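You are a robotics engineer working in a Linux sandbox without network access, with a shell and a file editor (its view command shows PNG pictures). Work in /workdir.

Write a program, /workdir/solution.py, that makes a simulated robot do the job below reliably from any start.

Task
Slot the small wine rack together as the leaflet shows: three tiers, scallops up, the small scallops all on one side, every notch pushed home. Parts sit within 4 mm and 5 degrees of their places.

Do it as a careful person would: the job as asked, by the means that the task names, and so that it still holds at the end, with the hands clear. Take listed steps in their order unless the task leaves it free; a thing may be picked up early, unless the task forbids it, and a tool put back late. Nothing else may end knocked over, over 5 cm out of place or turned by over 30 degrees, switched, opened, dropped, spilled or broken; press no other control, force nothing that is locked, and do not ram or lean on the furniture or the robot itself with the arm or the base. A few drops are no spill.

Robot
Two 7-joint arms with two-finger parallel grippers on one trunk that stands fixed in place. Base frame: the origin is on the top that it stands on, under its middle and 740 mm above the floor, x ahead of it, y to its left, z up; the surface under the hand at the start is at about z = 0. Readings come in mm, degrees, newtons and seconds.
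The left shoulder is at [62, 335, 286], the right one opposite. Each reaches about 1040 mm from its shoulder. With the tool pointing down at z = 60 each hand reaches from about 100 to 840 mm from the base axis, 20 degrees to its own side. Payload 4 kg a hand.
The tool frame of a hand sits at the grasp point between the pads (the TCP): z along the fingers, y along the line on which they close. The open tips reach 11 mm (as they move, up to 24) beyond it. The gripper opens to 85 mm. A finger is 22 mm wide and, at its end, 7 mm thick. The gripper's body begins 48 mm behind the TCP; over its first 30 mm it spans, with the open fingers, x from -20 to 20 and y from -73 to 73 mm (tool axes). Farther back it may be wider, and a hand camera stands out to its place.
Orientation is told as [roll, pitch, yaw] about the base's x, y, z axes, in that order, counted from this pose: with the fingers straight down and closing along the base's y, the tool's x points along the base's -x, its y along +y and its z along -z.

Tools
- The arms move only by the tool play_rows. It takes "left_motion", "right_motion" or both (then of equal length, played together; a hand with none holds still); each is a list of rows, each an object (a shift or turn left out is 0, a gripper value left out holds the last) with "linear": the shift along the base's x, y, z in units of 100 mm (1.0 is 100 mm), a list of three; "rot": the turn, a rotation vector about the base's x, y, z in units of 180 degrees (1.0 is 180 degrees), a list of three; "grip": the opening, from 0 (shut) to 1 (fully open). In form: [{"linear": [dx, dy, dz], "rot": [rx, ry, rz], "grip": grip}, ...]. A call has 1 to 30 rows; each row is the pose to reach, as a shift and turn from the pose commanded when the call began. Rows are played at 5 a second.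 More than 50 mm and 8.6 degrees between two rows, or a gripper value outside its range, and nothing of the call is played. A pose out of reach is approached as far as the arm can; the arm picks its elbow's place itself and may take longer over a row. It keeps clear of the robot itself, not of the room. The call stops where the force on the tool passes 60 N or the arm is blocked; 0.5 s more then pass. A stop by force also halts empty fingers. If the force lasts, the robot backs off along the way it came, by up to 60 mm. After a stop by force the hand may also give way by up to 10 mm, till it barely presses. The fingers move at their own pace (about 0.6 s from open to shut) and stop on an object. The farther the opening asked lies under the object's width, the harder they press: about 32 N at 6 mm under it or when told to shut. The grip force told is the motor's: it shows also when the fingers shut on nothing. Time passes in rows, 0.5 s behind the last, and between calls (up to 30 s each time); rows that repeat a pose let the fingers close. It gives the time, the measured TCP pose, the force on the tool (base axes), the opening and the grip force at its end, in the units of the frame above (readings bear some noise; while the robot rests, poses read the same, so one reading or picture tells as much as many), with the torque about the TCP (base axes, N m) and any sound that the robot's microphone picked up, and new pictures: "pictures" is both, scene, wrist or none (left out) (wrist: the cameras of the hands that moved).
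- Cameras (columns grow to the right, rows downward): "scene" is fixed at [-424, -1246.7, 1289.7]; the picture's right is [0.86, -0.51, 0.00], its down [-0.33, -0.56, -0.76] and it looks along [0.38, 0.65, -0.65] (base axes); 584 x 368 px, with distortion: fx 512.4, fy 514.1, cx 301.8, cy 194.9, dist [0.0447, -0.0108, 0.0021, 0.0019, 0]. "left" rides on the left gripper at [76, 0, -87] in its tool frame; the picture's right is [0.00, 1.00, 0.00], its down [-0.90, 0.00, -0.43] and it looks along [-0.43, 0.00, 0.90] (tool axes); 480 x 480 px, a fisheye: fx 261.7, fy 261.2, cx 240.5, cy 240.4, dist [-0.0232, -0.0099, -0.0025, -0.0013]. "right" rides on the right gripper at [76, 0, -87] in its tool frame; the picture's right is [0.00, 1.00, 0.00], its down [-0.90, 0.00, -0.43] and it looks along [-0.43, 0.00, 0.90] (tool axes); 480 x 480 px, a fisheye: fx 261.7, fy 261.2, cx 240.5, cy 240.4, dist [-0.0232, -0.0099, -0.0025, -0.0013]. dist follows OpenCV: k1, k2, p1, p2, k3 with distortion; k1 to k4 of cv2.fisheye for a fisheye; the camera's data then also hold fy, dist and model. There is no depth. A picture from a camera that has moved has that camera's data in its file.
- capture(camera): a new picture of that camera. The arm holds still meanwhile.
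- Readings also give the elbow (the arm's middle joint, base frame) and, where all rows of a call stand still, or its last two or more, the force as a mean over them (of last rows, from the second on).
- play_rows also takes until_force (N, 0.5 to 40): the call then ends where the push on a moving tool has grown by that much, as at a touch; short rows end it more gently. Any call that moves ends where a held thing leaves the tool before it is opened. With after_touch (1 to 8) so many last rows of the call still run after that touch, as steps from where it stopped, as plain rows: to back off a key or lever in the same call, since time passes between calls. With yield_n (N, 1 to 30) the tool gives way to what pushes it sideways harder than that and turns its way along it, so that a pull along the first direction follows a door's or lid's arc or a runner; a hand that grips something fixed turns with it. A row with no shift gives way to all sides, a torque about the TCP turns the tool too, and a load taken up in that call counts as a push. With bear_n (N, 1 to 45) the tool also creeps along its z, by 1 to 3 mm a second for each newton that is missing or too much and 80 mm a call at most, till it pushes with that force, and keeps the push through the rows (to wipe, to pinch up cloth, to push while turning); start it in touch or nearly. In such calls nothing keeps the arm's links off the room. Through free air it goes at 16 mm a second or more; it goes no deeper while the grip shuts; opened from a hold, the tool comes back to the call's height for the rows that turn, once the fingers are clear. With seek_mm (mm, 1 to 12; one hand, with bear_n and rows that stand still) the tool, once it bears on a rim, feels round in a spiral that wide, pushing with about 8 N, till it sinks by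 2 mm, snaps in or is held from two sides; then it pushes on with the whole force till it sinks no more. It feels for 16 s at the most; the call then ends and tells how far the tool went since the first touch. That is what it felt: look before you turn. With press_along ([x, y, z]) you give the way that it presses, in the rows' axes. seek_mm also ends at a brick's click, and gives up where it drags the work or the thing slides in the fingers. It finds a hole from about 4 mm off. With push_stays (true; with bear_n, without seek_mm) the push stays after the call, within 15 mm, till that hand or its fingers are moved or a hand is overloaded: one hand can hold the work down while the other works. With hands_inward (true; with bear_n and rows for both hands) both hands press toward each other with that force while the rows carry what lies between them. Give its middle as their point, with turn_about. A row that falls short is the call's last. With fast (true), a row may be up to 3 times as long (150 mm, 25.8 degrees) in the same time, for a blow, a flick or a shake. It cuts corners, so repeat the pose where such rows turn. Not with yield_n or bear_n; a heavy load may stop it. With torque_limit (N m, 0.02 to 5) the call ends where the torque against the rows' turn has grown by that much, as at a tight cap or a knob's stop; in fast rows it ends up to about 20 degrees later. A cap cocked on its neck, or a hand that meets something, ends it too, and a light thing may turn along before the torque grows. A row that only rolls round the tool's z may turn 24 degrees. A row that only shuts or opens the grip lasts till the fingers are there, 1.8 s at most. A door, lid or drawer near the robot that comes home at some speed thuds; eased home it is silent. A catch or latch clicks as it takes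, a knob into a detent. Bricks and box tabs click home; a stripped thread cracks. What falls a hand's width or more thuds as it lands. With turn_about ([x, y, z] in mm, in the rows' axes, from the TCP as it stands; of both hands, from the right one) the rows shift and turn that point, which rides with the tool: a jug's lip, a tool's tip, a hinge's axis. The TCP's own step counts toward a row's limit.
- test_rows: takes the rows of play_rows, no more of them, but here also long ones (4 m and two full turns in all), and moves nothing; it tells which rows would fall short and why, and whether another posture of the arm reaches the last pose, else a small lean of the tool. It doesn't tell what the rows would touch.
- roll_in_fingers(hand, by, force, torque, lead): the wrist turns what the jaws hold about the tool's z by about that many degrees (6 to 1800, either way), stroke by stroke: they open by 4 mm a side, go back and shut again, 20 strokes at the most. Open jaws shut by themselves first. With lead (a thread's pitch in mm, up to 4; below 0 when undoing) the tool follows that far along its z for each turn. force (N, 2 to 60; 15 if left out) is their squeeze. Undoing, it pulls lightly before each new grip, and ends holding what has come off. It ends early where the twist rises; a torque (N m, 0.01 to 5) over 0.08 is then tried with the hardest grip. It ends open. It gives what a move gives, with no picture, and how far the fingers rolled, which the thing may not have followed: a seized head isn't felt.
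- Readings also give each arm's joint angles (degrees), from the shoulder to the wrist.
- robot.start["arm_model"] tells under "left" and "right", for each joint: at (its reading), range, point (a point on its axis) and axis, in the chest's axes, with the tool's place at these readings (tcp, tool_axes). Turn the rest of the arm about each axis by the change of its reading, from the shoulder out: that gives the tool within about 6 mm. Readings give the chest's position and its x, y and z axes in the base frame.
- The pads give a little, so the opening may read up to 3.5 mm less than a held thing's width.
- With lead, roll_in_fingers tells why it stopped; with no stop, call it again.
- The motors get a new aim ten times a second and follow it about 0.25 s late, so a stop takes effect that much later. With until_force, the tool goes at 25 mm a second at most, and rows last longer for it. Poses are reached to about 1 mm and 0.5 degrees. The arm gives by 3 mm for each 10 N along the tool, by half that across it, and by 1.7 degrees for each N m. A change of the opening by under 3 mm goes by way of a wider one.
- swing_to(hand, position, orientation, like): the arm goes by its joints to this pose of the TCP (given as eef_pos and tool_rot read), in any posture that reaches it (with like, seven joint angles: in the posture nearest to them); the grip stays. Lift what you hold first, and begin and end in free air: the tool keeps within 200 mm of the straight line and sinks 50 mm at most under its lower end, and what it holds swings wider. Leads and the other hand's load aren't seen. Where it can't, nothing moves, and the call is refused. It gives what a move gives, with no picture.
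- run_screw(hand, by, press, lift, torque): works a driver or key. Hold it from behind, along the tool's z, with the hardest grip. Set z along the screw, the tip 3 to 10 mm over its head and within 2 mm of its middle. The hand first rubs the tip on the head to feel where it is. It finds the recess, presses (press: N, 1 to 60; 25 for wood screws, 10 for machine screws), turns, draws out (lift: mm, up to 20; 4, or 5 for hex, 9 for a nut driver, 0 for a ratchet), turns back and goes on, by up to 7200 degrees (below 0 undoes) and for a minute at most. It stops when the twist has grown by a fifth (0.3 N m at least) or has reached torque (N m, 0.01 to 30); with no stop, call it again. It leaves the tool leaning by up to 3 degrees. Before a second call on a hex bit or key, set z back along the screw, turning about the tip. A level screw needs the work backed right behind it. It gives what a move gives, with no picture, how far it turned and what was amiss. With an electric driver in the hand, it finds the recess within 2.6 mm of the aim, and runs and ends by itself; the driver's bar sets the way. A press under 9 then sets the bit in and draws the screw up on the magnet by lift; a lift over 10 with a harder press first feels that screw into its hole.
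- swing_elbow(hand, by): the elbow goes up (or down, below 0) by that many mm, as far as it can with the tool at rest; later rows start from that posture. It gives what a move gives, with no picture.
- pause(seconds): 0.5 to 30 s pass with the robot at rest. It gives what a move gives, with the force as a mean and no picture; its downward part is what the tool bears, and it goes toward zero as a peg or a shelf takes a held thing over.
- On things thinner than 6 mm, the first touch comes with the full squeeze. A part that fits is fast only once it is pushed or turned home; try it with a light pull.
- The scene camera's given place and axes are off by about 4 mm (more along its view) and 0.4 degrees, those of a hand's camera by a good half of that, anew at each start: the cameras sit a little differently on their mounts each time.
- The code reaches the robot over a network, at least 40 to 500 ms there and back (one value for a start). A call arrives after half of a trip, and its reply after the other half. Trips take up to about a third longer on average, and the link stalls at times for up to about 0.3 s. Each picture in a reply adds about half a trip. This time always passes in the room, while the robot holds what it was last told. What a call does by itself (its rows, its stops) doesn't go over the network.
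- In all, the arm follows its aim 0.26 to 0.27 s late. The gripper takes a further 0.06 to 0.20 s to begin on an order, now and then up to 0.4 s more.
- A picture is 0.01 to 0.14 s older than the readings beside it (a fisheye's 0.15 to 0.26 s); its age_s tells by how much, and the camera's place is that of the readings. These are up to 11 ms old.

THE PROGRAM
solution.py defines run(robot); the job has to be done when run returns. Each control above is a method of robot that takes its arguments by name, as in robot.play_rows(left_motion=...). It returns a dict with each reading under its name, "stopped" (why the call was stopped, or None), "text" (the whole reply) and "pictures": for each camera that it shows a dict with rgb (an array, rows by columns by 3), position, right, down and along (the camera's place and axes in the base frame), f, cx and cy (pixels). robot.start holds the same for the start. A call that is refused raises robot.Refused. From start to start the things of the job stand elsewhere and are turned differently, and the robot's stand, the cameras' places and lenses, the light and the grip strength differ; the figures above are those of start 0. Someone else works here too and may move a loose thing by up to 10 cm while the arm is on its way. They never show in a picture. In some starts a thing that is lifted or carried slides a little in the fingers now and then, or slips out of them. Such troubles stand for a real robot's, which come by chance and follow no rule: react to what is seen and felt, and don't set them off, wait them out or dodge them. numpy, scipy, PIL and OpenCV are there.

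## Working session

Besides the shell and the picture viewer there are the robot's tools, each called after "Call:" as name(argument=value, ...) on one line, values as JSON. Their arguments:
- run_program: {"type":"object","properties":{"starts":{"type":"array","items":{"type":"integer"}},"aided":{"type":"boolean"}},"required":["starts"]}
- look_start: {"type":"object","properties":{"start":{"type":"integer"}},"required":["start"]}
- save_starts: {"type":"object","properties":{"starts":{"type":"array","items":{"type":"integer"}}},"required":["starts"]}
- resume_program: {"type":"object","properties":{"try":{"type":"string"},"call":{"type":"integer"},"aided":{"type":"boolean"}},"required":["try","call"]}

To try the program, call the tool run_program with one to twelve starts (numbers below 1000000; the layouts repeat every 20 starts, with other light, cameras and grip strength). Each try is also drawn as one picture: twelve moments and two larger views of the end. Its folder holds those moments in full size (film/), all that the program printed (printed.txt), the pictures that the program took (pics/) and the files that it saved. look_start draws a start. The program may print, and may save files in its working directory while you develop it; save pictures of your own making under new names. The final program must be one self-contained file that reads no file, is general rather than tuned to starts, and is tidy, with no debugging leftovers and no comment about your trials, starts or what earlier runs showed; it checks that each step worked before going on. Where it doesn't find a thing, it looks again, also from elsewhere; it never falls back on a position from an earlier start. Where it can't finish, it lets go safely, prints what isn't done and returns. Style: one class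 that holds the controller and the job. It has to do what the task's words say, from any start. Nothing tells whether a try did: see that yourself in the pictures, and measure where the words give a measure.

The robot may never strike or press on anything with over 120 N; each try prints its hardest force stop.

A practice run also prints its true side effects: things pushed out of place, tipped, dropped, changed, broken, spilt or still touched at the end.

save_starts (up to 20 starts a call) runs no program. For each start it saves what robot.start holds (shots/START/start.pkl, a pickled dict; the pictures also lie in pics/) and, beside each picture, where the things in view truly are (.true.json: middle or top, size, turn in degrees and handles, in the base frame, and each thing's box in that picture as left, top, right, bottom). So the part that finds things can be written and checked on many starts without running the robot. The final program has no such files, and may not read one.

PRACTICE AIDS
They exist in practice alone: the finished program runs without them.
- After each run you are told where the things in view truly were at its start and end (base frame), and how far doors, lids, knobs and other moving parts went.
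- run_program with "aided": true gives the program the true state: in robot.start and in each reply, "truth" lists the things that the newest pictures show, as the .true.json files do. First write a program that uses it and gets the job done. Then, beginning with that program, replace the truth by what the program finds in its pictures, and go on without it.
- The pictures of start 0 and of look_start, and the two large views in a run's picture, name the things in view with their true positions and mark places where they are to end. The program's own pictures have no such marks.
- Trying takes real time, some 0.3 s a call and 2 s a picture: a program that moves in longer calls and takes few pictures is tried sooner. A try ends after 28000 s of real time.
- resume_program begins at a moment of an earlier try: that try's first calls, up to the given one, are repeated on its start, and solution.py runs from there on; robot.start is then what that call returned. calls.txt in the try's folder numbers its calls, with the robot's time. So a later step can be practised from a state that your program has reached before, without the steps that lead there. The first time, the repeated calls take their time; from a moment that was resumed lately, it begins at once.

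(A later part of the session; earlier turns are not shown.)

```bash
cd /workdir/dev && cat src/40_plan.py
```

```text
    # ------------------------------------------------------------------ planning

    @staticmethod
    def make_slots():
        """The twelve places in the rack, in the leaflet's order, in a frame with x along the rails."""
        slots = []
        for tier, (kinds, level) in enumerate(zip(TIERS, LEVELS)):
            for kind, side in zip(kinds, (1, -1)):
                out = side * (BOARDS["side" if tier % 2 else "neck"][0] / 2 - NOTCH_INSET)
                pose = upright(0, out, 0, level) if tier % 2 else upright(out, 0, 90, level)
                slots.append(Record(kind=kind, tier=tier, local=pose, part=None))
        return slots

    def loose(self):
        return [part for part in self.parts if not part.held and part.slot is None]

    def make_holds(self, kind):
        """Ways to grip a standing board from above, best first: (cost, the tool's pose in the board's frame)."""
        shape, holds = self.shapes[kind], []
        for offset in (0, 22, -22, 44, -44):
            top = np.flatnonzero(shape.raster[:, int((shape.length / 2 + offset) * 4)]).max() / 4
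            for z in {max(top + rise, 29.0) for rise in (-10, 0, 6)}:
                for tilt in (0, 15, -15, 30, -30):
                    cost = (tilt / 15) ** 2 + (offset / 22) ** 2 + (z - top + 10) / 10
                    holds.append((cost, tool_pose(offset, 0, z + abs(tilt) / 15, -180, tilt)))
        return sorted(holds, key=lambda hold: hold[0])

    def make_ear_holds(self, kind):
        """Ways to grip a board by an ear, with one finger in the notch and one on the end: for want of better.

        The tool leans outward from the board's face, so that it needn't lie level once the board is turned upright.
        A side swings far in such a grip, so the camera has to look at its face."""
        length, height, notched_below, _ = BOARDS[kind]
        holds = []
        for end, edge, lean in corners((-1, 1), (1, -1) if notched_below else (1,), (10, 20, 30, 40, 60, 85)):
            cos, sin = np.cos(np.radians(lean)), np.sin(np.radians(lean))
            back = np.array([0, cos, edge * sin])
            tip = np.array([end * (length - EAR) / 2, min(2 - THICK / 2 + FINGER_WIDTH / 2 * sin, THICK * cos),
                            height / 2 + edge * (height / 2 - NOTCH_DEPTH + 0.5 + FINGER_WIDTH / 2 * cos)])
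            for closing in np.array([(1.0, 0, 0), (-1.0, 0, 0)]):
                axes = np.c_[np.cross(back, closing), closing, -back]
                if kind != "side" or axes[2, 0] * edge < 0:
                    holds.append((12 + min(abs(lean - 30) / 15, 1.5), frame(axes, tip + self.finger_tip(EAR) * back)))
        return sorted(holds, key=lambda hold: hold[0])

    def holds_for(self, part, parking):
        """The holds that suit the way a board is turned; the odd ones serve only to move it aside."""
        holds = [] if fallen(part.pose) else list(self.holds[part.kind])
        if parking:
            holds += self.ear_holds[part.kind]
        if parking and part.pose[2, 2] < -0.95:
            holds += [(14 + cost, self.flip(part.kind) @ hold) for cost, hold in self.holds[part.kind] if lean_of(hold) < 1]
        return holds

    def burden(self, part):
        """The boards that seem to rest on this one."""
        column, hull = self.part_column(part.kind, part.pose), apply(part.pose, self.shapes[part.kind].hull)
        others = [(other, apply(other.pose, self.shapes[other.kind].hull)) for other in self.loose()]
        return [other for other, points in others if not standing(other.pose)
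                and points[:, 2].mean() > hull[:, 2].mean() and self.gaps(points, column)[0].min() < 0]

    def surroundings(self, hand, part):
        """All that a hand has to keep clear of while it deals with this part; the loose parts come first."""
        loose = [other for other in self.loose() if other is not part]
        seated = [other for other in self.parts if other.slot is not None and other is not part]
        columns = [self.part_column(other.kind, other.pose) for other in loose + seated]
        return Record(loose=loose, seated=slice(len(loose), len(columns)),
                      columns=np.array(columns + self.fixtures() + [self.resting_hand(hand)]))

    def rate(self, hand, pose, hold, around, load=None):
        """The cost of having the hand on a board at this pose, and the loose parts that would have to go first.

        With a load, that kind of board is brought there, and needs room too."""
        tool = pose @ hold
        cost, slanted = max(self.strain(hand, tool), self.strain(hand, raised(tool, 75))), lean_of(tool) > SLANT
        if slanted and cost < np.inf:
            cost += self.strain(hand, levelled(tool, 75))
        if cost == np.inf:
            return cost, []
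        ways = [tool, levelled(tool)] if slanted and load else [tool]
        if not plain(hold):
            ways.append(tool @ frame(origin=(0, 0, -APPROACH)))
        points = np.vstack([apply(way, self.hand_points) for way in ways])
        if points[:, 2].min() < 1:
            return np.inf, []
        room = self.clearance(points, around.columns) - 8 * slanted
        if load:
            room_for_board = self.clearance(apply(pose, self.shapes[load].hull), around.columns) - 6
            room_for_board[around.seated] = TALL
            room = np.minimum(room - 2, room_for_board)
        if room[len(around.loose):].min() < 2.5:
            return np.inf, []
        blockers = [part for part, gap in zip(around.loose, room) if gap < 2.5]
        return cost + 20 * len(blockers) + 0.35 * max(10 - room[room >= 2.5].min(), 0), blockers

    def best_move(self, part, targets, limit=np.inf):
        """The cheapest way to bring a part to one of these targets (cost, pose, slot), if any is under the limit."""
        best, burden = None, self.burden(part)
        holds = self.holds_for(part, parking=all(slot is None for *_, slot in targets))
        for hand in HANDS:
            around = self.surroundings(hand, part)
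            for hold_cost, hold in holds:
                if hold_cost >= limit:
                    break
                for source in both_ways(part.pose):
                    pick_cost, in_the_way = self.rate(hand, source, hold, around)
                    pick_cost += 20 * len(burden)
                    pick_cost += 3 * sum(used == hand and np.abs(untwist(inverse(grip) @ source @ hold)).max() < 4
                                         for used, grip in self.failed_grips)
                    for target_cost, pose, slot in targets:
                        if hold_cost + pick_cost + target_cost >= limit:
                            continue
                        for target in both_ways(pose):
                            winding = self.winding(hand, source @ hold), self.winding(hand, target @ hold)
                            turning = abs(np.subtract(*winding[0]) - np.subtract(*winding[1]))
                            cost = hold_cost + pick_cost + target_cost + turning / 150
                            if cost < limit:
                                place_cost, blockers = self.rate(hand, target, hold, around, part.kind)
                                if cost + place_cost < limit:
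                                    limit = cost + place_cost
                                    best = Record(cost=limit, hand=hand, part=part, hold=hold, source=source,
                                                  target=target, slot=slot, blockers=burden + in_the_way + blockers)
        return best

    def slot_targets(self, part, slots):
        """The slots that suit a part: near parts are taken first, and go to the far side first."""
        near = np.linalg.norm((part.pose - self.site)[:2, 3]) / 60
        return [(near - np.linalg.norm((part.pose - self.site @ slot.local)[:2, 3]) / 300, self.site @ slot.local, slot)
                for slot in slots if slot.kind == part.kind]

    def site_column(self):
        half = np.array([BOARDS["neck"][0], BOARDS["side"][0], 0]) / 2
        return self.column(self.site, -half, half)

    @staticmethod
    def spread_over(places, points):
        """Level points, once for each place (x, y, yaw)."""
        turned = (points[:, 0] + 1j * points[:, 1]) * np.exp(1j * np.radians(places[:, 2:]))
        return np.stack(np.broadcast_arrays(turned.real + places[:, :1], turned.imag + places[:, 1:2], points[:, 2]), -1)

    def choose_site(self):
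        """Where to build: within reach of the hands that fetch the parts, with the fewest parts in the way."""
        places = corners(np.arange(240, 400, 10), np.arange(-240, 280, 10), np.arange(-75, 91, 15))
        costs = np.abs(places[:, 1] - np.clip(self.table_left - TABLE_WIDTH / 2, -60, 60)) / 150
        costs += np.abs(places[:, 0] - 310) / 80 + np.abs(np.sin(np.radians(2 * places[:, 2]))) / 2
        half = np.array([BOARDS["neck"][0], BOARDS["side"][0]]) / 2
        turns = np.radians(places[:, 2])
        columns = np.c_[places[:, :2], np.cos(turns), np.sin(turns), np.tile([*half, 0, 0], (len(places), 1))]
        grips = np.array([slot.local[:3, 3] + (0, 0, self.shapes[slot.kind].height) for slot in self.slots])
        wrists = self.spread_over(places, grips) + (0, 0, WRIST_TO_TCP)
        serves = {hand: (np.linalg.norm(wrists - at, axis=2) > 265) & (np.linalg.norm(wrists + (0, 0, 75) - at, axis=2) < 700)
                  for hand, at in SHOULDERS.items()}
        costs[~(serves["left"] | serves["right"]).all(axis=1)] = np.inf
        for part in self.loose():
            suited = [slot.kind == part.kind for slot in self.slots]
            direct = sum(serves[hand][:, suited].mean(axis=1) for hand, at in SHOULDERS.items()
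                         if 120 < np.linalg.norm(part.pose[:2, 3] - at[:2]) < 680)
            costs += 10 * (1 - np.minimum(direct, 1))
            if part.kind != "foot":
                gap = self.gaps(apply(part.pose, self.shapes[part.kind].hull[::4]), columns)[0]
                spare = gap.min(axis=1) - (35 if part.kind == "side" else 12)
                costs += np.where(spare < 0, 10, np.maximum(35 - spare, 0) / 12)
        best = np.inf, None
        for index in np.argsort(costs):
            if costs[index] >= best[0]:
                break
            site, cost = upright(*places[index]), costs[index]
            around = Record(loose=[], seated=slice(0), columns=np.array(self.fixtures()))
            for slot in self.slots:
                if cost < best[0]:
                    cost += min(self.rate(hand, pose, self.holds[slot.kind][0][1], around, slot.kind)[0]
                                for hand in HANDS for pose in both_ways(site @ slot.local)) / 2
            if cost < best[0]:
                best = cost, site
        if best[1] is None:
            raise RuntimeError("there is no place for the rack")
        self.site = best[1]
        self.site_cost = best[0]  #DBG

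    def free_spots(self, part, near):
        """Places on the table, out of everything's way, where a part could wait, as targets with their costs."""
        places = corners(np.arange(160, self.table_front(), 20), self.table_left - np.arange(40, TABLE_WIDTH - 30, 20),
                         (0, 45, 90, 135))
        line = corners(np.linspace(-1, 1, 13) * self.shapes[part.kind].length / 2, (0,), (0,))
        points = self.spread_over(places, line).reshape(-1, 3)
        others = [other for other in self.parts if other is not part and not other.held]
        columns = [self.part_column(other.kind, other.pose) for other in others] + self.fixtures() + [self.site_column()]
        columns.append(self.column(np.eye(4), (-900, -2000, 0), (1900, self.table_left - TABLE_WIDTH, 0)))
        wanted = [80 if (other.kind == "side") != (part.kind == "side") else 50 for other in others]
        wanted += [60] * (len(columns) - len(others) - 2) + [100, 60]
        spare = np.min([self.gaps(points, column)[0].reshape(len(places), -1).min(axis=1) - gap
                        for column, gap in zip(columns, wanted)], axis=0)
        costs = np.linalg.norm(places[:, :2] - near[:2, 3], axis=1) / 200 + np.maximum(-spare, 0) / 5
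        return [(costs[index], upright(*places[index]), None) for index in np.argsort(costs) if spare[index] > -18]

    def can_serve(self, kind, pose, slots):
        """Whether a board that stands here is within reach of a hand that reaches one of these slots."""
        hold = self.holds[kind][0][1]
        return any(all(min(self.strain(hand, raised(way @ hold, lift)) for way in both_ways(place)) < np.inf
                       for place in (pose, self.site @ slot.local) for lift in (0, 75))
                   for hand in HANDS for slot in slots)

    def open_slots(self, kinds):
        """The empty slots for these kinds in the lowest tier that has any."""
        slots = [slot for slot in self.slots if slot.kind in kinds and slot.part is None]
        return [slot for slot in slots if slot.tier == slots[0].tier]

    def beds(self, part, spots):
        """Places to lay a fallen board flat, as targets; best are those from which it could be stood on a spot.

        One that stands upside down can also be tipped so far that it falls flat."""
        grips, beds = [], []
        for hand in HANDS:
            around = self.surroundings(hand, part)
            grips += [(hand, hold, around) for _, hold in self.ear_holds[part.kind] if hold[1, 2] < -0.7 and any(
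                self.rate(hand, way, hold, around, part.kind)[0] < 10 for _, pose, _ in spots for way in both_ways(pose))]
        flat = apply(part.pose, self.shapes[part.kind].hull)[:, 2].max() < THICK + 1
        for cost, pose, _ in spots:
            for bed in (self.laid(part.kind, way) for way in both_ways(pose)):
                if any(self.rate(hand, bed, hold, around)[0] < 2 for hand, hold, around in grips):
                    beds.append((cost + 5, bed, None))
                elif not flat:
                    beds.append((cost + 12, bed, None))
        beds = sorted(beds, key=lambda bed: bed[0])[:120]
        if part.pose[2, 2] < -0.95:
            tipped = frame(turn("x", 50), (0, 0, 18)) @ self.flip(part.kind)
            beds += [(cost + 16, way @ tipped, None) for cost, pose, _ in spots for way in both_ways(pose)]
        return beds

    def parking_move(self, part):
        """The best way to stand a part aside where it can be fetched from later.

        A fallen board that can't be stood up from where it is gets laid where it can."""
        slots, spots, down = self.open_slots([part.kind]), [], fallen(part.pose)
        for cost, pose, _ in self.free_spots(part, part.pose):
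            if all(np.linalg.norm((pose - other)[:2, 3]) > (55 if down else 90) or (down and pose[:2, 0] @ other[:2, 0] < 0.9)
                   for _, other, _ in spots) and self.can_serve(part.kind, pose, slots):
                spots.append((cost, pose, None))
                if len(spots) == 12 and not down:
                    break
        best = self.best_move(part, spots)
        if down and (best is None or best.blockers):
            best = self.best_move(part, self.beds(part, spots), best.cost if best else np.inf) or best
        return best

    def clearing_move(self, parts):
        """A move that takes aside the first of these parts that can go, or else one that is in their way."""
        parts = list(parts)
        for part in parts:
            aside = self.parking_move(part)
            if aside and not aside.blockers:
                return aside
            parts += [other for other in (aside.blockers if aside else []) if all(other is not p for p in parts)]
        return None

    def walled_in(self, move):
        """A loose part that the hands could no longer take once this move is done."""
        column = self.part_column(move.part.kind, move.target)
        for part in self.loose():
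            if part is not move.part and standing(part.pose) and self.gaps(part.pose[None, :3, 3], column)[0] < 150:
                costs = []
                for hand in HANDS:
                    around = self.surroundings(hand, part)
                    around.columns = np.vstack([around.columns, column])
                    costs += [self.rate(hand, way, hold, around)[0]
                              for _, hold in self.holds[part.kind][:9] for way in both_ways(part.pose)]
                if min(costs) == np.inf:
                    return part
        return None

    def next_move(self):
        """A fallen board onto its edge, the next one of the leaflet's order into its slot, or one out of the way."""
        move = self.clearing_move(part for part in self.loose() if not standing(part.pose))
        if move:
            return move
        slots = self.open_slots(BOARDS)
        parts = [part for part in self.loose() if self.slot_targets(part, slots)]
        if not parts:
            raise RuntimeError(f"a {slots[0].kind} board can't be found")
        for part in sorted(parts, key=lambda part: np.linalg.norm((part.pose - self.site)[:2, 3])):
            move = self.best_move(part, self.slot_targets(part, slots), move.cost if move else np.inf) or move
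        if move:
            waiting = move.blockers or [part for part in [self.walled_in(move)] if part]
            if not waiting:
                return move
        move = self.clearing_move(waiting + [move.part] if move else parts)
        if move is None:
            raise RuntimeError("a board is out of reach or hemmed in")
        return move
```

```bash
cd /workdir/dev && cat src/50_job.py
```

```text
    # ------------------------------------------------------------------ the job

    def survey(self, views=()):
        """Look the table over and find every part anew; what isn't found is looked for from elsewhere."""
        first, views = self.leaflet is None, list(views)
        floor = max([0 if first else 300] + [self.part_column(part.kind, part.pose)[-1] + 80 for part in self.parts])
        for stations in SWEEPS:
            views += self.sweep([(x, step, max(z, floor), yaw) for x, step, z, yaw in stations])
            leaflet = self.find_leaflet(views)
            self.leaflet = self.leaflet if leaflet is None else leaflet
            self.dump('find', [v.key for v in views])  #DBG
            self.parts = self.find_parts(views, calibrate=first)
            debug('survey', self.state['time'], len(self.parts), [(p.kind[0], *np.round(p.pose[:2, 3]).astype(int).tolist()) for p in self.loose()], round(min([9] + [p.match for p in self.loose()]), 2))  #DBG
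            if self.leaflet is not None and len(self.parts) == len(STOCK):
                break
        if self.leaflet is None:
            raise RuntimeError("the leaflet can't be found, so the hands can't keep clear of it")
        self.in_doubt, self.just_surveyed = False, True

    def holding(self, hand):
        return EAR - 4 < self.opening(hand) < THICK + 3.5

    def approach(self, part, hold):
        """Where the tool starts its last stretch to this hold."""
        if not plain(hold):
            return part.pose @ hold @ frame(origin=(0, 0, -APPROACH))
        return part.pose @ raised(hold, max(self.shapes[part.kind].height, 44) + 32 - hold[2, 3])

    def pick(self, move):
        """Look at the part from above, take it, and tell whether it is in the hand."""
        hand, part, width = move.hand, move.part, EAR if by_ear(move.hold) else THICK
        part.pose, self.in_doubt = move.source, True
        self.bed_down(part)
        near = self.approach(part, move.hold)
        over = raised(near, max(TRAVEL_HEIGHT - near[2, 3], 28))
        if not self.travel({hand: over}, floor=TRAVEL_HEIGHT, opening=width + 9, pictures=True):
            return False
        view = self.look(hand)
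        self.fit([view], [part], self.parts, (5, 3, 2))
        debug('  pick', self.state['time'], untwist(inverse(move.source) @ part.pose), round(part.match, 2), 'surprise', self.surprise(view))  #DBG
        if part.match < 0.45 or (self.surprise(view) > 400 and not self.just_surveyed):
            return False
        grip, near = part.pose @ move.hold, self.approach(part, move.hold)
        cramped = self.clearance(apply(grip, self.hand_points), self.surroundings(hand, part).columns).min() < 1
        if cramped or (part.kind == "side" and fallen(part.pose) and self.mend_top(view, part)):
            self.in_doubt = False
            return False
        self.move(hand, near)
        if self.move(hand, grip, 10.0, until_force=TOUCH) and np.linalg.norm((self.tool(hand) - grip)[:3, 3]) > 3.5:
            debug('  touched', untwist(inverse(grip) @ self.tool(hand)), self.state[hand + '_ft_force'])  #DBG
            self.move(hand, near)
            self.move(hand, over)
            return False
        self.set_fingers(hand, 0, pictures=True)
        if not self.holding(hand):
            debug('  width', self.opening(hand))  #DBG
            self.let_go(hand)
            return False
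        self.in_doubt = False
        part.held, part.hold, part.pose = hand, move.hold, inverse(self.tool(hand)) @ part.pose
        if plain(move.hold):
            self.centre_in_fingers(part)
            if standing(move.source):
                self.calibrate_on(self.look(hand), part)
        return True

    def mend_top(self, view, part):
        """Only its cut corners tell a side's top: turn its pose round if they show below, and tell whether they do."""
        shape = self.shapes[part.kind]
        below, above = (self.support([view], part, corners((shape.low[0] + 1, shape.high[0] - 1), (-8, 0, 8), (z,)))
                        for z in (1, shape.height - 1))
        debug('  corners', below, above)  #DBG
        if above > below + 0.4:
            part.pose = part.pose @ self.flip(part.kind)
        return above > below + 0.4

    def calibrate_on(self, view, part):
        """A board that is gripped but still stands on the table has a known pose: true up the camera on it."""
        before = dict(self.mount), dict(self.fringe), self.mount_trust
        p0 = part.pose  #DBG
        part.give = FIRM_GIVE
        self.fit([view], [part], self.parts, (4, 3, 2), calibrate=True)
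        debug('  calib', untwist(inverse(p0) @ part.pose)[0].round(1), round(part.match, 2), untwist(inverse(before[0][view.hand]) @ self.mount[view.hand]), round(self.fringe[view.hand], 2))  #DBG
        if part.match < 0.55:
            self.mount, self.fringe, self.mount_trust = before
        self.centre_in_fingers(part)

    @staticmethod
    def centre_in_fingers(part):
        """Between the pads a board can only shift and turn in its own plane."""
        part.pose = inverse(part.hold) @ twist(untwist(part.hold @ part.pose) * (1, 0, 1, 0, 1, 0))

    def follow_slide(self, view, part):
        """Measure how the part lies in the fingers now; tell whether it is still there and that is clear."""
        if not self.holding(part.held):
            return False
        before, part.give = part.pose, HELD_GIVE
        self.fit([view], [part], self.parts, (6, 4, 3, 2))
        if part.match < 0.55 or np.abs(untwist(inverse(before) @ part.pose)).max() > 6:
            debug('  first try', untwist(inverse(before) @ part.pose), round(part.match, 2))  #DBG
            part.pose = before
            self.search([view], part, self.parts, np.arange(-28, 9, 4), np.arange(-16, 17, 4))
        slide = untwist(inverse(before) @ part.pose)
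        debug('  held', slide, round(part.match, 2), part.expected, 'w', self.opening(part.held))  #DBG
        if np.abs(slide).max() < 0.7 or part.match < 0.4:
            part.pose = before
        self.centre_in_fingers(part)
        return part.match >= 0.4

    def let_go(self, hand):
        self.set_fingers(hand, (self.opening(hand) if self.holding(hand) else THICK) + 9)
        self.move(hand, raised(self.aim[hand], 55), 18.0)

    def supports(self, slot):
        return [other.part for other in self.slots if slot is not None and other.tier == slot.tier - 1]

    def seat(self, slot, target, views):
        """Where a board belongs, going by the notches of the two that carry it; None if they aren't there."""
        supports = self.supports(slot)
        olds = [p.pose for p in supports]  #DBG
        for part in supports:
            part.pose, part.give = upright(*part.pose[:2, 3], yaw_of(part.pose), LEVELS[slot.tier - 1]), RACK_GIVE
        self.fit(views, supports, self.parts, (4, 3, 2))
        notches = []
        for part in supports:
            shape = self.shapes[part.kind]
            ends = apply(part.pose, corners(np.array([-1, 1]) * (shape.length / 2 - NOTCH_INSET), (0,), (shape.height - NOTCH_DEPTH,)))
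            notches.append(ends[np.linalg.norm(ends - target[:3, 3], axis=1).argmin(), :2])
        line = (notches[0] - notches[1]) * np.sign((notches[0] - notches[1]) @ target[:2, 0])
        debug('  seat', [(untwist(inverse(o) @ p.pose)[[0, 1, 3, 5]], round(p.match, 2), p.expected) for o, p in zip(olds, supports)], 'span', round(np.linalg.norm(line), 2))  #DBG
        if sum(part.match * part.expected for part in supports) < 0.4 * sum(part.expected for part in supports):
            return None
        return upright(*np.mean(notches, axis=0), np.degrees(np.arctan2(line[1], line[0])), LEVELS[slot.tier])

    def misfit(self, kind, pose, target):
        """How far a board's notches are from their places, whichever way round: along, across and in height."""
        reach = self.shapes[kind].length / 2 - NOTCH_INSET
        ends = corners((-reach, reach), (0,), (0,))
        return np.min([np.abs(apply(inverse(way) @ pose, ends) - ends).max(axis=0) for way in both_ways(target)], axis=0)

    def lower(self, hand, part, target, overlap):
        """Go down till the part touches, and push it into its notches if it has any to enter."""
        goal = target @ inverse(part.pose)
        free = self.settle(hand, raised(goal, overlap / 2 + 3))
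        t0, e0 = self.state['time'], untwist(inverse(target) @ self.tool(hand) @ part.pose)  #DBG
        if free:
            self.move(hand, raised(goal, -5), 6.0, until_force=TOUCH)
        debug('  down', t0, e0[[0, 1, 5]], untwist(inverse(target) @ self.tool(hand) @ part.pose), self.state[hand + '_ft_force'])  #DBG
        if overlap and self.holding(hand):
            self.play({hand: [self.aim[hand]]}, rest=4, bear_n=PUSH, press_along=[0, 0, -1])
            debug('  bear', untwist(inverse(target) @ self.tool(hand) @ part.pose), self.state[hand + '_ft_force'], self.state[hand + '_moment'])  #DBG
        self.move(hand, raised(self.aim[hand], (self.tool(hand) - self.aim[hand])[2, 3]), pictures=True)

    def place(self, hand, part, target, slot):
        """Carry the held part to its target and set it down or slot it in; tell whether it is there."""
        overlap = OVERLAP if self.supports(slot) else 0.0
        if not self.travel({hand: raised(target @ inverse(part.pose), overlap + 50)}, pictures=True):
            return False
        views = [self.look(hand)]
        if not self.follow_slide(views[0], part):
            return False
        for attempt, (along, across, yaw) in enumerate(NUDGES):
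            if overlap:
                self.move(hand, raised(target @ inverse(part.pose), overlap + 12), 20.0, rest=1, pictures=True)
                views[1:] = [self.look(hand)]
                if not self.follow_slide(views[1], part):
                    return False
                target = self.seat(slot, target, views)
                if target is None:
                    return False
            self.lower(hand, part, target @ upright(along, across, yaw) if overlap else target, overlap)
            if not self.follow_slide(self.look(hand), part):
                return False
            misfit = self.misfit(part.kind, self.tool(hand) @ part.pose, target)
            debug('  misfit', self.state['time'], misfit)  #DBG
            exact = slot is not None and slot.tier == 0 and len(self.open_slots(["foot"])) == 1
            height = (self.tool(hand) @ part.pose - target)[2, 3]
            if abs(height) < 2.8 and misfit[2] < 5.0 and misfit[1] < (1.0 + 0.2 * attempt if exact else 5.0):
                self.release(hand, part, slot, target[2, 3])
                return True
            self.move(hand, raised(self.aim[hand], 8 + overlap / 2), 8.0)
        return False

    def release(self, hand, part, slot, level):
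        pose = self.tool(hand) @ part.pose
        part.held, part.slot, part.pose = None, slot, upright(*pose[:2, 3], yaw_of(pose), level)
        self.let_go(hand)
        if slot is not None:
            slot.part = part
            self.follow_site()

    def follow_site(self):
        """The rack stands where its first foot came to stand, and then where its topmost whole tier is."""
        filled = [slot for slot in self.slots if slot.part]
        pair = filled[:len(filled) // 2 * 2][-2:] or filled
        yaw = yaw_of(self.site)
        yaw += np.mean([wrap(yaw_of(slot.part.pose) - yaw_of(slot.local) - yaw, 180) for slot in pair])
        middle = np.mean([slot.part.pose[:3, 3] - turn("z", yaw) @ slot.local[:3, 3] for slot in pair], axis=0)
        self.site = upright(*middle[:2], yaw)

    def follow_swing(self, view, part):
        """A board held by its ear swings between the pads: measure how it hangs."""
        pivot, before, part.give, fits = frame(origin=(0, 0, 18)), part.pose, PERCHED_GIVE, [(0.45, part.pose)]
        for angle in np.arange(-63, 64, 7):
            part.pose = pivot @ frame(turn("y", angle)) @ inverse(pivot) @ before
            self.fit([view], [part], self.parts, (8, 6, 4, 3, 2))
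            fits.append((part.match * part.expected / (part.expected + 20), part.pose))
        part.match, part.pose = max(fits, key=lambda fit: fit[0])
        debug('  RIGHT', self.state['time'], untwist(inverse(before) @ part.pose), round(max(f[0] for f in fits[1:]), 2), 'w', self.opening(part.held), self.joints(part.held))  #DBG

    def turn_over(self, move):
        """Carry a board in an odd hold to its target, where the tool slants to set it down; tell whether it got there."""
        hand, part, goal = move.hand, move.part, move.target @ move.hold
        height = self.shapes[part.kind].height
        self.move(hand, raised(self.aim[hand], height - 30), 15.0, rest=1, pictures=True)
        if by_ear(move.hold):
            self.follow_swing(self.look(hand), part)
        over = (levelled if lean_of(goal) > SLANT else raised)(goal, max(75, height + 30 - goal[2, 3]))
        if not (self.holding(hand) and self.travel({hand: over}, pictures=True)):
            return False
        if standing(move.target):
            for lift in (30, 15):
                self.follow_swing(self.look(hand), part)
                goal = move.target @ inverse(part.pose)
                if not self.holding(hand) or self.move(hand, raised(goal, lift), rest=1, pictures=True):
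                    return False
        else:
            self.move(hand, raised(goal, (over - goal)[2, 3]))
        self.move(hand, raised(goal, -10), 6.0, until_force=TOUCH / 2)
        debug('  SET', untwist(inverse(move.target) @ self.tool(hand) @ part.pose), self.state[hand + '_ft_force'], self.state['stopped'])  #DBG
        part.held, part.pose, self.in_doubt = None, move.target, True
        self.set_fingers(hand, self.opening(hand) + 9)
        self.move(hand, self.aim[hand] @ frame(origin=(0, 0, -APPROACH)), 12.0)
        self.move(hand, raised(self.aim[hand], 30))
        self.move(hand, levelled(self.aim[hand], 20))
        return True

    def carry_out(self, move):
        hand, part = move.hand, move.part
        debug('MOVE', self.state['time'], part.kind, hand, part.pose[:2, 3], '->', move.target[:3, 3], round(yaw_of(move.target)), 'slot' if move.slot else 'PARK', 'hold', move.hold[:3, 3], round(lean_of(move.source @ move.hold)), round(lean_of(move.target @ move.hold)), round(move.cost, 1))  #DBG
        source, target = move.source @ move.hold, move.target @ move.hold
        stops = [(levelled if lean_of(target) > SLANT else raised)(target, 75), target]
        self.retire(HANDS[hand == "left"])
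        self.ready_arm(hand, [raised(source, 75), source] + stops + stops[:1])
        if self.pick(move):
            self.move(hand, raised(self.aim[hand], 30), 15.0)
            if self.place(hand, part, move.target, move.slot) if plain(move.hold) else self.turn_over(move):
                self.just_surveyed = False
                return
            self.in_doubt = True
            debug('  PUTBACK', self.state['time'], self.holding(hand), self.tool(hand)[:3, 3])  #DBG
            if self.holding(hand):
                self.travel({hand: raised(move.source @ inverse(part.pose), 45)})
            self.put_down(part)
        self.failed_grips.append((hand, source))

    def put_down(self, part):
        """Stand a held part on what is under it, and let go; if it has left the fingers, its place isn't known."""
        hand = part.held
        if self.holding(hand):
            height = apply(self.tool(hand) @ part.pose, self.shapes[part.kind].hull)[:, 2].min()
            self.move(hand, raised(self.aim[hand], -height - 15), 6.0, until_force=TOUCH)
        if self.holding(hand):
            part.held, part.pose = None, self.tool(hand) @ part.pose
        else:
            self.parts = [other for other in self.parts if other is not part]
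        self.let_go(hand)

    def build(self):
        """Move by move; the table is surveyed again after any mishap, and once more to check the finished rack."""
        self.survey(self.find_wall())
        self.choose_site()
        for _ in range(MOST_MOVES):
            self.dump('plan')  #DBG
            self.carry_out(self.next_move())
            if self.in_doubt or not self.open_slots(BOARDS):
                self.survey()
                if not self.open_slots(BOARDS):
                    return
        raise RuntimeError("too many moves went wrong")

    def dump(self, name, extra=None):  #DBG
        import pickle  #DBG
        pickle.dump((name, self.state['time'], extra, {k: v for k, v in vars(self).items() if k not in ('robot', 'shapes', 'holds', 'ear_holds', 'hand_points', 'surprise_mask', 'state')}, dict(self.state, pictures={})), open('states.pkl', 'ab'))  #DBG
    def work(self):
        np.set_printoptions(precision=1, suppress=True, linewidth=200, legacy='1.25')  #DBG
        try:
            self.build()
        except (RuntimeError, self.robot.Refused) as problem:
            debug('Not finished', problem)  #DBG
            print("Stopped:", problem)
        for part in [part for part in self.parts if part.held]:
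            self.put_down(part)
        for hand in HANDS:
            self.retire(hand)
        missing = [f"{slot.kind} board of layer {slot.tier + 1}" for slot in self.slots if not slot.part]
        print("Not in place: " + ", ".join(missing) if missing else "The rack is complete.")
        debug('done', self.state['time'], len(missing))  #DBG
```

```bash
cd /workdir/dev && cat src/10_motion.py src/15_room.py src/30_survey.py
```

```text
    # ------------------------------------------------------------------ readings and plain moves

    def tool(self, hand):
        return frame(turn("xyz", self.state[hand + "_tool_rot"]) @ TOOL_DOWN, self.state[hand + "_eef_pos"])

    def opening(self, hand):
        return float(self.state[hand + "_grip_width"])

    def joints(self, hand):
        return np.array(self.state[hand + "_joint angles"], float)

    def play(self, paths, opening=None, rest=0, pictures=False, **options):
        """Play a list of tool poses for each hand named, then rest; tell why it stopped, if it did."""
        count = max(len(path) for path in paths.values()) + rest
        paths = {hand: list(path) + [path[-1]] * (count - len(path)) for hand, path in paths.items()}
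        done, stopped = 0, None
        while done < count and not stopped:
            size = min(30, count - done)
            for path in paths.values():
                turns = [np.linalg.norm(untwist(inverse(a) @ b)[3:])
                         for a, b in zip(path[done:done + size], path[done + 1:done + size])]
                size = min(size, 1 + int((np.cumsum(turns) < 150).sum()))
            for hand, path in paths.items():
                options[hand + "_motion"] = [self.row(hand, pose, opening) for pose in path[done:done + size]]
                self.aim[hand] = path[done + size - 1]
            done += size
            if pictures and done == count:
                options["pictures"] = "wrist"
            self.state = self.robot.play_rows(**options)
            stopped = self.state["stopped"]
            if stopped and "until_force" not in options: debug('  STOP', self.state['time'], stopped)  #DBG
        lag = max(np.linalg.norm((self.tool(hand) - self.aim[hand])[:3, 3]) for hand in paths)
        if lag > 2.5 and not stopped and "bear_n" not in options:
            self.state = self.robot.pause(seconds=0.5)
        for hand in paths:
            self.track_aim(hand, touching="bear_n" in options or bool(stopped and "until_force" in options))
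        return stopped

    def row(self, hand, pose, opening):
        spin = Rotation.from_matrix(pose[:3, :3] @ self.aim[hand][:3, :3].T).as_rotvec(degrees=True)
        row = {"linear": ((pose - self.aim[hand])[:3, 3] / 100).tolist(), "rot": (spin / 180).tolist()}
        if opening is not None:
            row["grip"] = float(opening / FULL_OPENING)
        return row

    def track_aim(self, hand, touching):
        """Rows count from the commanded pose, which no reading tells: keep an estimate of it."""
        if touching:
            depth = GIVE_PER_NEWTON * max(self.state[hand + "_ft_force"][2], 0)
            self.aim[hand] = raised(self.aim[hand], (self.tool(hand) - self.aim[hand])[2, 3] - depth)
        error = untwist(inverse(self.aim[hand]) @ self.tool(hand))
        if touching:
            error[2] = 0
        astray = np.linalg.norm(error[:3]) > 4 or np.linalg.norm(error[3:]) > 2
        if astray: debug('  ASTRAY', self.state['time'], hand, error, self.state[hand + '_joint angles'])  #DBG
        self.aim[hand] = self.aim[hand] @ twist(error * (1.0 if astray else 0.0 if touching else 0.25))

    @staticmethod
    def paced(poses, step=46.0, degrees=8.0):
        """Rows along a list of nearby poses, starting and ending gently."""
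        moves = np.array([untwist(inverse(a) @ b) for a, b in zip(poses, poses[1:])])
        cost = np.maximum(np.linalg.norm(moves[:, :3], axis=1) / step, np.linalg.norm(moves[:, 3:], axis=1) / degrees)
        marks = np.r_[0, np.cumsum(cost + 1e-9)]
        speeds = [1.0]
        while sum(speeds) < marks[-1] or (len(speeds) == 1 and marks[-1] > 0.3):
            count = len(speeds) + 1
            speeds = [min(1.0, 0.5 * (i + 1), 0.2 + 0.4 * (count - 1 - i)) for i in range(count)]
        rows = []
        for mark in np.cumsum(speeds) / sum(speeds) * marks[-1]:
            i = min(np.searchsorted(marks, mark) - 1, len(moves) - 1)
            rows.append(poses[i] @ twist(moves[i] * (mark - marks[i]) / (marks[i + 1] - marks[i])))
        return rows

    def move(self, hand, goal, step=30.0, **options):
        """A short straight move."""
        return self.play({hand: self.paced([self.aim[hand], goal], step)}, **options)

    def travel(self, goals, floor=0.0, **options):
        """Take the hands to their goals over whatever is in the way; tell whether they got there."""
        paths = {}
        for hand, goal in goals.items():
            across = self.route(hand, goal, floor)
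            paths[hand] = (self.paced([self.aim[hand], across[0]], 36.0) + self.paced(across)
                           + self.paced([across[-1], goal], 36.0))
        stopped = self.play(paths, rest=1, **options)
        return not stopped and all(np.linalg.norm((self.tool(hand) - goal)[:3, 3]) < 8 for hand, goal in goals.items())

    def retire(self, hand):
        if np.abs(untwist(inverse(self.rest_pose(hand)) @ self.tool(hand))).max() > 5:
            self.travel({hand: self.rest_pose(hand)}, floor=TRAVEL_HEIGHT)

    def ready_arm(self, hand, stops):
        """If the arm wouldn't be at ease on its way through these poses, change its posture first, at rest."""
        stops = stops + [self.rest_pose(hand)]
        if self.cramp(hand, self.joints(hand), stops) < 1:
            return
        self.retire(hand)
        postures = [self.joints(hand)] + [self.posture(hand, self.tool(hand), third) for third in (0, 15, -15, 30, -30, 45)]
        best = np.argmin([self.cramp(hand, angles, stops) + 0.03 * i for i, angles in enumerate(postures)])
        debug('  UNWIND', self.state['time'], hand, self.joints(hand), postures[best], round(self.cramp(hand, postures[best], stops), 2))  #DBG
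        if best:
            with suppress(self.robot.Refused):
                self.state = self.robot.swing_to(hand=hand, position=self.state[hand + "_eef_pos"],
                                                 orientation=self.state[hand + "_tool_rot"], like=postures[best].tolist())
            self.aim[hand] = self.tool(hand)
            debug('  UNWOUND', self.state['time'], hand, self.joints(hand), self.state['stopped'])  #DBG

    def settle(self, hand, goal):
        """The joints move in small steps: try for the step nearest to the goal; tell whether nothing was in the way."""
        for _ in range(4):
            if self.move(hand, goal, 8.0, rest=1, until_force=TOUCH):
                return False
            error = np.abs(untwist(inverse(goal) @ self.tool(hand)))
            if error[0] < 0.6 and error[1] + 2 * error[5] < 0.9:
                break
        return True

    def set_fingers(self, hand, opening, **options):
        self.play({hand: [self.aim[hand]]}, opening=opening, rest=1, **options)

    def look(self, hand):
        """The picture that came with the last move, or else a new one."""
        pictures = self.state.get("pictures") or {}
        picture = pictures.pop(hand, None) or self.robot.capture(camera=hand)["pictures"][hand]
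        return self.make_view(hand, picture)

    # ------------------------------------------------------------------ reach

    @staticmethod
    def wrist_from_shoulder(hand, pose):
        return pose[:3, 3] - WRIST_TO_TCP * pose[:3, 2] - SHOULDERS[hand]

    def winding(self, hand, pose):
        """The wrist's bearing from the shoulder, and how far its last joint is wound (it can go from 0 to 360)."""
        offset = self.wrist_from_shoulder(hand, pose)
        bearing = np.degrees(np.arctan2(offset[1], offset[0]))
        return bearing, (bearing - np.degrees(np.arctan2(-pose[0, 1], pose[1, 1]))) % 360

    def strain(self, hand, pose):
        """A cost that grows near the limits of the arm, taken with its elbow up; infinite beyond them."""
        wrist = self.wrist_from_shoulder(hand, pose)
        distance, radius = np.linalg.norm(wrist), np.hypot(*wrist[:2])
        if not 250 < distance < 715 or radius < 150 or wrist[0] < 20 or pose[2, 2] > -0.3:
            return np.inf
        outward = np.r_[wrist[:2] / radius, 0]
        slope = np.arctan2(wrist[2], radius) - np.arccos(
            (FOREARM ** 2 + distance ** 2 - UPPER_ARM ** 2) / (2 * FOREARM * distance))
        forearm = np.cos(slope) * outward + (0, 0, np.sin(slope))
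        hinge = np.cross(forearm, pose[:3, 2])
        wound = np.degrees(np.arctan2(hinge @ pose[:3, 0], hinge @ pose[:3, 1])) % 360
        slack = 180 - max(abs(wound - 180), abs(self.winding(hand, pose)[1] - 180))
        if np.cross(outward, hinge)[2] < 0.12 or slack < 32 or forearm @ pose[:3, 2] < -0.3:
            return np.inf
        return max(275 - distance, distance - 670, 0) / 20 + max(55 - slack, 0) / 15

    def linkage(self, hand, angles):
        """At these joint angles: the tool's pose, the elbow's place, and how each joint moves the tool."""
        model = self.robot.start["arm_model"][hand]
        chain, points, axes = frame(origin=self.robot.start["chest position"]), [], []
        for point, axis, change in zip(np.array(model["point"]), np.array(model["axis"]), angles - model["at"]):
            points.append(apply(chain, point))
            axes.append(chain[:3, :3] @ axis)
            spin = cv2.Rodrigues(axis * np.radians(change))[0]
            chain = chain @ frame(spin, point - spin @ point)
        tool = chain @ frame(np.transpose(model["tool_axes"]), model["tcp"])
        slopes = np.c_[np.radians(np.cross(axes, tool[:3, 3] - points)) @ tool[:3, :3], axes @ tool[:3, :3]]
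        return tool, points[3], slopes.T

    def toward(self, hand, angles, pose, free=1.0):
        """The joints after the least change that takes the tool to a nearby pose: the way the arm itself moves."""
        tool, _, slopes = self.linkage(hand, angles)
        return angles + np.linalg.pinv(slopes * free, 1e-4) @ untwist(inverse(tool) @ pose)

    def posture(self, hand, pose, third):
        """The joint angles for a pose of the tool pointing down, with the elbow up and the third joint as given."""
        bearing, winding = self.winding(hand, pose)
        side = 1 if hand == "left" else -1
        angles = np.array([-side * bearing, 15, 0, 90, 0, 75, side * (winding - 180)])
        for angle in np.r_[0, 0, 0, np.linspace(0, third, 5), third]:
            angles[2] = angle
            angles = self.toward(hand, angles, pose, np.arange(7) != 2)
        return angles

    def cramp(self, hand, angles, stops):
        """How badly the arm would fare from these angles on through these poses: under 1 is at ease.

        Its first and third joints wind up against each other, which swings the elbow out, maybe to the wall."""
        worst = 0.0
        for stop in stops:
            start = self.linkage(hand, angles)[0]
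            for pose in self.crossing(hand, start, angles[6], stop)[::2] + [stop]:
                angles = self.toward(hand, angles, pose)
                room = self.table_left + WALL_GAP - ELBOW_RADIUS - self.linkage(hand, angles)[1][1]
                worst = max(worst, *(np.abs(angles[[2, 4, 5, 6]]) - (0, 60, 90, 130)) / (60, 60, 22, 35), (100 - room) / 60)
        return worst

    # ------------------------------------------------------------------ clearance

    @staticmethod
    def make_hand():
        """Points on the outside of the fingers, the gripper, its camera and the wrist, in the tool frame."""
        rings = []
        for z_from, z_to, back, front, narrow, wide in HAND_SECTIONS:
            spacing = 12 if z_from > -130 else 24
            for z, half in np.linspace((z_from, narrow), (z_to, wide), 2 + (z_from - z_to) // spacing):
                xs, ys = np.linspace(back, front, 2 + (front - back) // 13), np.linspace(-half, half, 2 + int(half / 7))
                rings += [corners(xs, (-half, half), (z,)), corners((back, front), ys, (z,))]
        return np.vstack(rings)

    @staticmethod
    def column(pose, low, high, radius=0.0):
        """An obstacle that stands on the table and holds this box: middle, direction, half sizes, rounding, top."""
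        level = upright(0, 0, yaw_of(pose))
        points = apply(inverse(level) @ pose, corners(*zip(low, high)))
        low, high = points.min(axis=0), points.max(axis=0)
        return np.r_[apply(level, (low + high) / 2)[:2], level[:2, 0], (high - low)[:2] / 2, radius, high[2]]

    def part_column(self, kind, pose):
        return self.column(pose, self.shapes[kind].low, self.shapes[kind].high)

    def fixtures(self):
        """The walls beside and beyond the table, the robot's own posts and the leaflet, as columns."""
        origin = np.eye(4)
        columns = [self.column(origin, (-900, self.table_left + WALL_GAP - 5, 0), (1900, 2000, TALL)),
                   self.column(origin, (0, 0, 0), (0, 0, TALL), 45), self.column(origin, (0, -20, 0), (73, 20, 122), 5)]
        columns += [self.column(frame(origin=at), (0, 0, 0), (0, 0, TALL), 52) for at in SHOULDERS.values()]
        if self.leaflet is not None:
            columns.append(self.column(origin, (self.table_front() + 20, -2000, 0), (1900, 2000, TALL)))
            lean, half = np.radians(SHEET_LEAN), SHEET_WIDTH / 2
            for slope in np.arange(0, SHEET_HEIGHT, 33):
                columns.append(self.column(self.leaflet, (slope * np.sin(lean), -half, 0),
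                                           (SHEET_DEPTH, half, (slope + 33) * np.cos(lean)), 6))
        return columns

    def table_front(self):
        """The table reaches at least as far as the leaflet that stands on it."""
        return self.leaflet[0, 3] + SHEET_DEPTH

    def rest_pose(self, hand):
        return tool_pose(430, min(self.table_left - 150, 540) if hand == "left" else -500, 330, -180)

    def resting_hand(self, hand):
        """The column that the other hand fills while this one works."""
        return self.column(self.rest_pose(HANDS[hand == "left"]), (-10, 0, 0), (40, 0, -TALL), 75)

    @staticmethod
    def gaps(points, columns):
        """From each column (first axis) to each point: the level distance, and the height over its top."""
        x, y, cos, sin, half_length, half_width, radius, top = np.reshape(columns, (-1, 8)).T[..., None]
        along = np.abs((points[:, 0] - x) * cos + (points[:, 1] - y) * sin) - half_length
        across = np.abs((points[:, 1] - y) * cos - (points[:, 0] - x) * sin) - half_width
        level = np.hypot(np.maximum(along, 0), np.maximum(across, 0)) + np.minimum(np.maximum(along, across), 0)
        return level - radius, points[:, 2] - top

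    def clearance(self, points, columns):
        """The least distance from the points to each column."""
        columns, middle = np.array(columns), points.mean(axis=0)
        result = self.gaps(middle[None], columns)[0][:, 0] - np.linalg.norm((points - middle)[:, :2], axis=1).max()
        near = result < 40
        result[near] = np.maximum(*self.gaps(points, columns[near])).min(axis=1)
        return result

    # ------------------------------------------------------------------ routes

    def crossing(self, hand, start, last_joint, goal, bulge=(0, 0), timing=0.0):
        """Tool poses from the start to the goal, with the wrist wound the way it can go.

        The line bulges by so many mm along x and y; timing shifts the turn toward its start or its end."""
        (bearing, winding), (end_bearing, end_winding) = self.winding(hand, start), self.winding(hand, goal)
        wound = 180 + last_joint * (1 if hand == "left" else -1)
        yaws = np.array([bearing - wound - wrap(winding - wound), end_bearing - end_winding])
        leans = [turn("z", -yaw) @ pose[:3, :3] for yaw, pose in zip(yaws, (start, goal))]
        lean = Rotation.from_matrix(leans[0].T @ leans[1]).as_rotvec()
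        span = np.linalg.norm((goal - start)[:2, 3]) + 2 * np.linalg.norm(bulge)
        poses = []
        for share in np.linspace(0, 1, 3 + int(max(span / 20, abs(yaws[1] - yaws[0]) / 6))):
            turned = np.clip((share - max(timing, 0)) / (1 - abs(timing)), 0, 1)
            axes = turn("z", yaws @ (1 - turned, turned)) @ leans[0] @ Rotation.from_rotvec(lean * turned).as_matrix()
            place = (start + share * (goal - start))[:3, 3] + np.r_[bulge, 0] * np.sin(np.pi * share)
            poses.append(frame(axes, place))
        return poses

    def route(self, hand, goal, floor):
        """The lowest crossing to the goal that keeps the hand clear of everything, and its load even if it slides."""
        body = np.vstack([self.hand_points] + [apply(part.pose, self.shapes[part.kind].hull)
                                               for part in self.parts if part.held == hand])
        sag = SLIDE_ROOM * (np.arange(len(body)) >= len(self.hand_points))
        columns = np.array(self.fixtures() + [self.part_column(p.kind, p.pose) for p in self.parts if not p.held])
        tall = columns[:, -1] >= TALL
        margins = np.minimum(*(self.clearance(apply(end, body), columns[tall]) for end in (self.aim[hand], goal)))
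        best = None
        for bulge, timing in DETOURS:
            poses = self.crossing(hand, self.aim[hand], self.joints(hand)[6], goal, bulge, timing)
            needed = []
            for pose in poses:
                points = apply(pose, body)
                level, over = self.gaps(points, columns[~tall])
                room = (over - sag)[level < 18].min(initial=points[:, 2].min())
                needed.append(max(floor, pose[2, 3] + HEADROOM - room))
            needed = np.array(needed)
            needed[[0, -1]] = np.maximum(needed[[0, -1]], (self.aim[hand][2, 3], goal[2, 3]))
            needed = np.minimum(np.maximum.accumulate(needed), np.maximum.accumulate(needed[::-1])[::-1])
            apart = np.abs(np.subtract.outer(*[np.arange(len(poses))] * 2))
            heights = (needed - 18 * np.maximum(apart - 1, 0)).max(axis=1)
            fault = 0.0
            for index, (pose, height) in enumerate(zip(poses, heights)):
                pose[2, 3] = height
                wrist = self.wrist_from_shoulder(hand, pose)
                radius, least = np.hypot(*wrist[:2]), np.sqrt(max(255.0 ** 2 - wrist[2] ** 2, 150.0 ** 2))
                if radius < least and 0 < index < len(poses) - 1:
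                    pose[:2, 3] += wrist[:2] * (least / radius - 1)
                shortfall = np.minimum(margins, 25) - 2 - self.clearance(apply(pose, body), columns[tall])
                fault = max(fault, shortfall.max(), np.linalg.norm(wrist) - 725,
                            abs(self.winding(hand, pose)[1] - 180) - 165 if 0.2 < index / len(poses) and timing else 0)
            if best is None or fault < best[0]:
                best = fault, poses
            if fault <= 0:
                break
        self.route_fault = best[0], bulge, timing  #DBG
        if best[0] > 0: debug('  ROUTE fault', self.route_fault)  #DBG
        return best[1]
    # ------------------------------------------------------------------ finding things

    def table_reach(self, view):
        """How far to the left this view shows the table, and whether it shows the table's edge there."""
        eye = self.camera(view)[:3, 3]
        xs, ys = np.arange(140.0, 640.0, 8.0), np.arange(eye[1] - 40, eye[1] + 480, 3.0)
        pixels = self.project(view, corners(xs, ys, (0,))).reshape(len(xs), len(ys), 2)
        plain = view.free & ~(cv2.dilate(np.uint8(view.wood), np.ones((5, 5), np.uint8)) > 0)
        light, usable = np.log(self.lookup(view.light, pixels) + 0.02), self.lookup(plain, pixels)
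        usable = usable[:, 4:] & usable[:, :-4]
        rows = usable.sum(axis=0)
        drop = (np.clip(light[:, :-4] - light[:, 4:], -0.2, 0.2) * usable).sum(axis=0) / np.maximum(rows, 20)
        edges = np.flatnonzero((drop > 0.1) & (rows >= 8))
        if len(edges):
            return ys[edges[0] + drop[edges[0]:edges[0] + 5].argmax() + 2], True
        seen = np.flatnonzero(rows >= 20)
        return (ys[seen[-1]] if len(seen) else eye[1]), False

    def find_wall(self):
        """Move the left hand outward till it sees the table's left edge; a wall stands just beyond it."""
        views = [self.look(hand) for hand in HANDS]
        self.table_left, seen = self.table_reach(views[0])
        for hand in HANDS:
            self.state = self.robot.swing_elbow(hand=hand, by=300)
        for _ in range(4):
            self.travel({hand: self.rest_pose(hand) for hand in HANDS}, floor=200, pictures=True)
            views += [self.look(hand) for hand in HANDS]
            if not seen:
                self.table_left, seen = self.table_reach(views[-2])
            if seen:
                break
        return views

    def sweep(self, stations):
        """Take both hands along the table, side by side, and look down at each station (x, step, z, yaw)."""
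        goals = [{hand: tool_pose(x, self.table_left - 150 - SURVEY_STEP * (step + 4 * i), z, yaw)
                  for i, hand in enumerate(HANDS)} for x, step, z, yaw in stations]
        for hand in HANDS:
            self.retire(hand)
        for hand in HANDS:
            self.ready_arm(hand, [goal[hand] for goal in goals])
        views = []
        for goal in goals:
            self.travel(goal, floor=min(goal["left"][2, 3], 200), opening=FULL_OPENING, pictures=True)
            views += [self.look(hand) for hand in HANDS]
        return views
```

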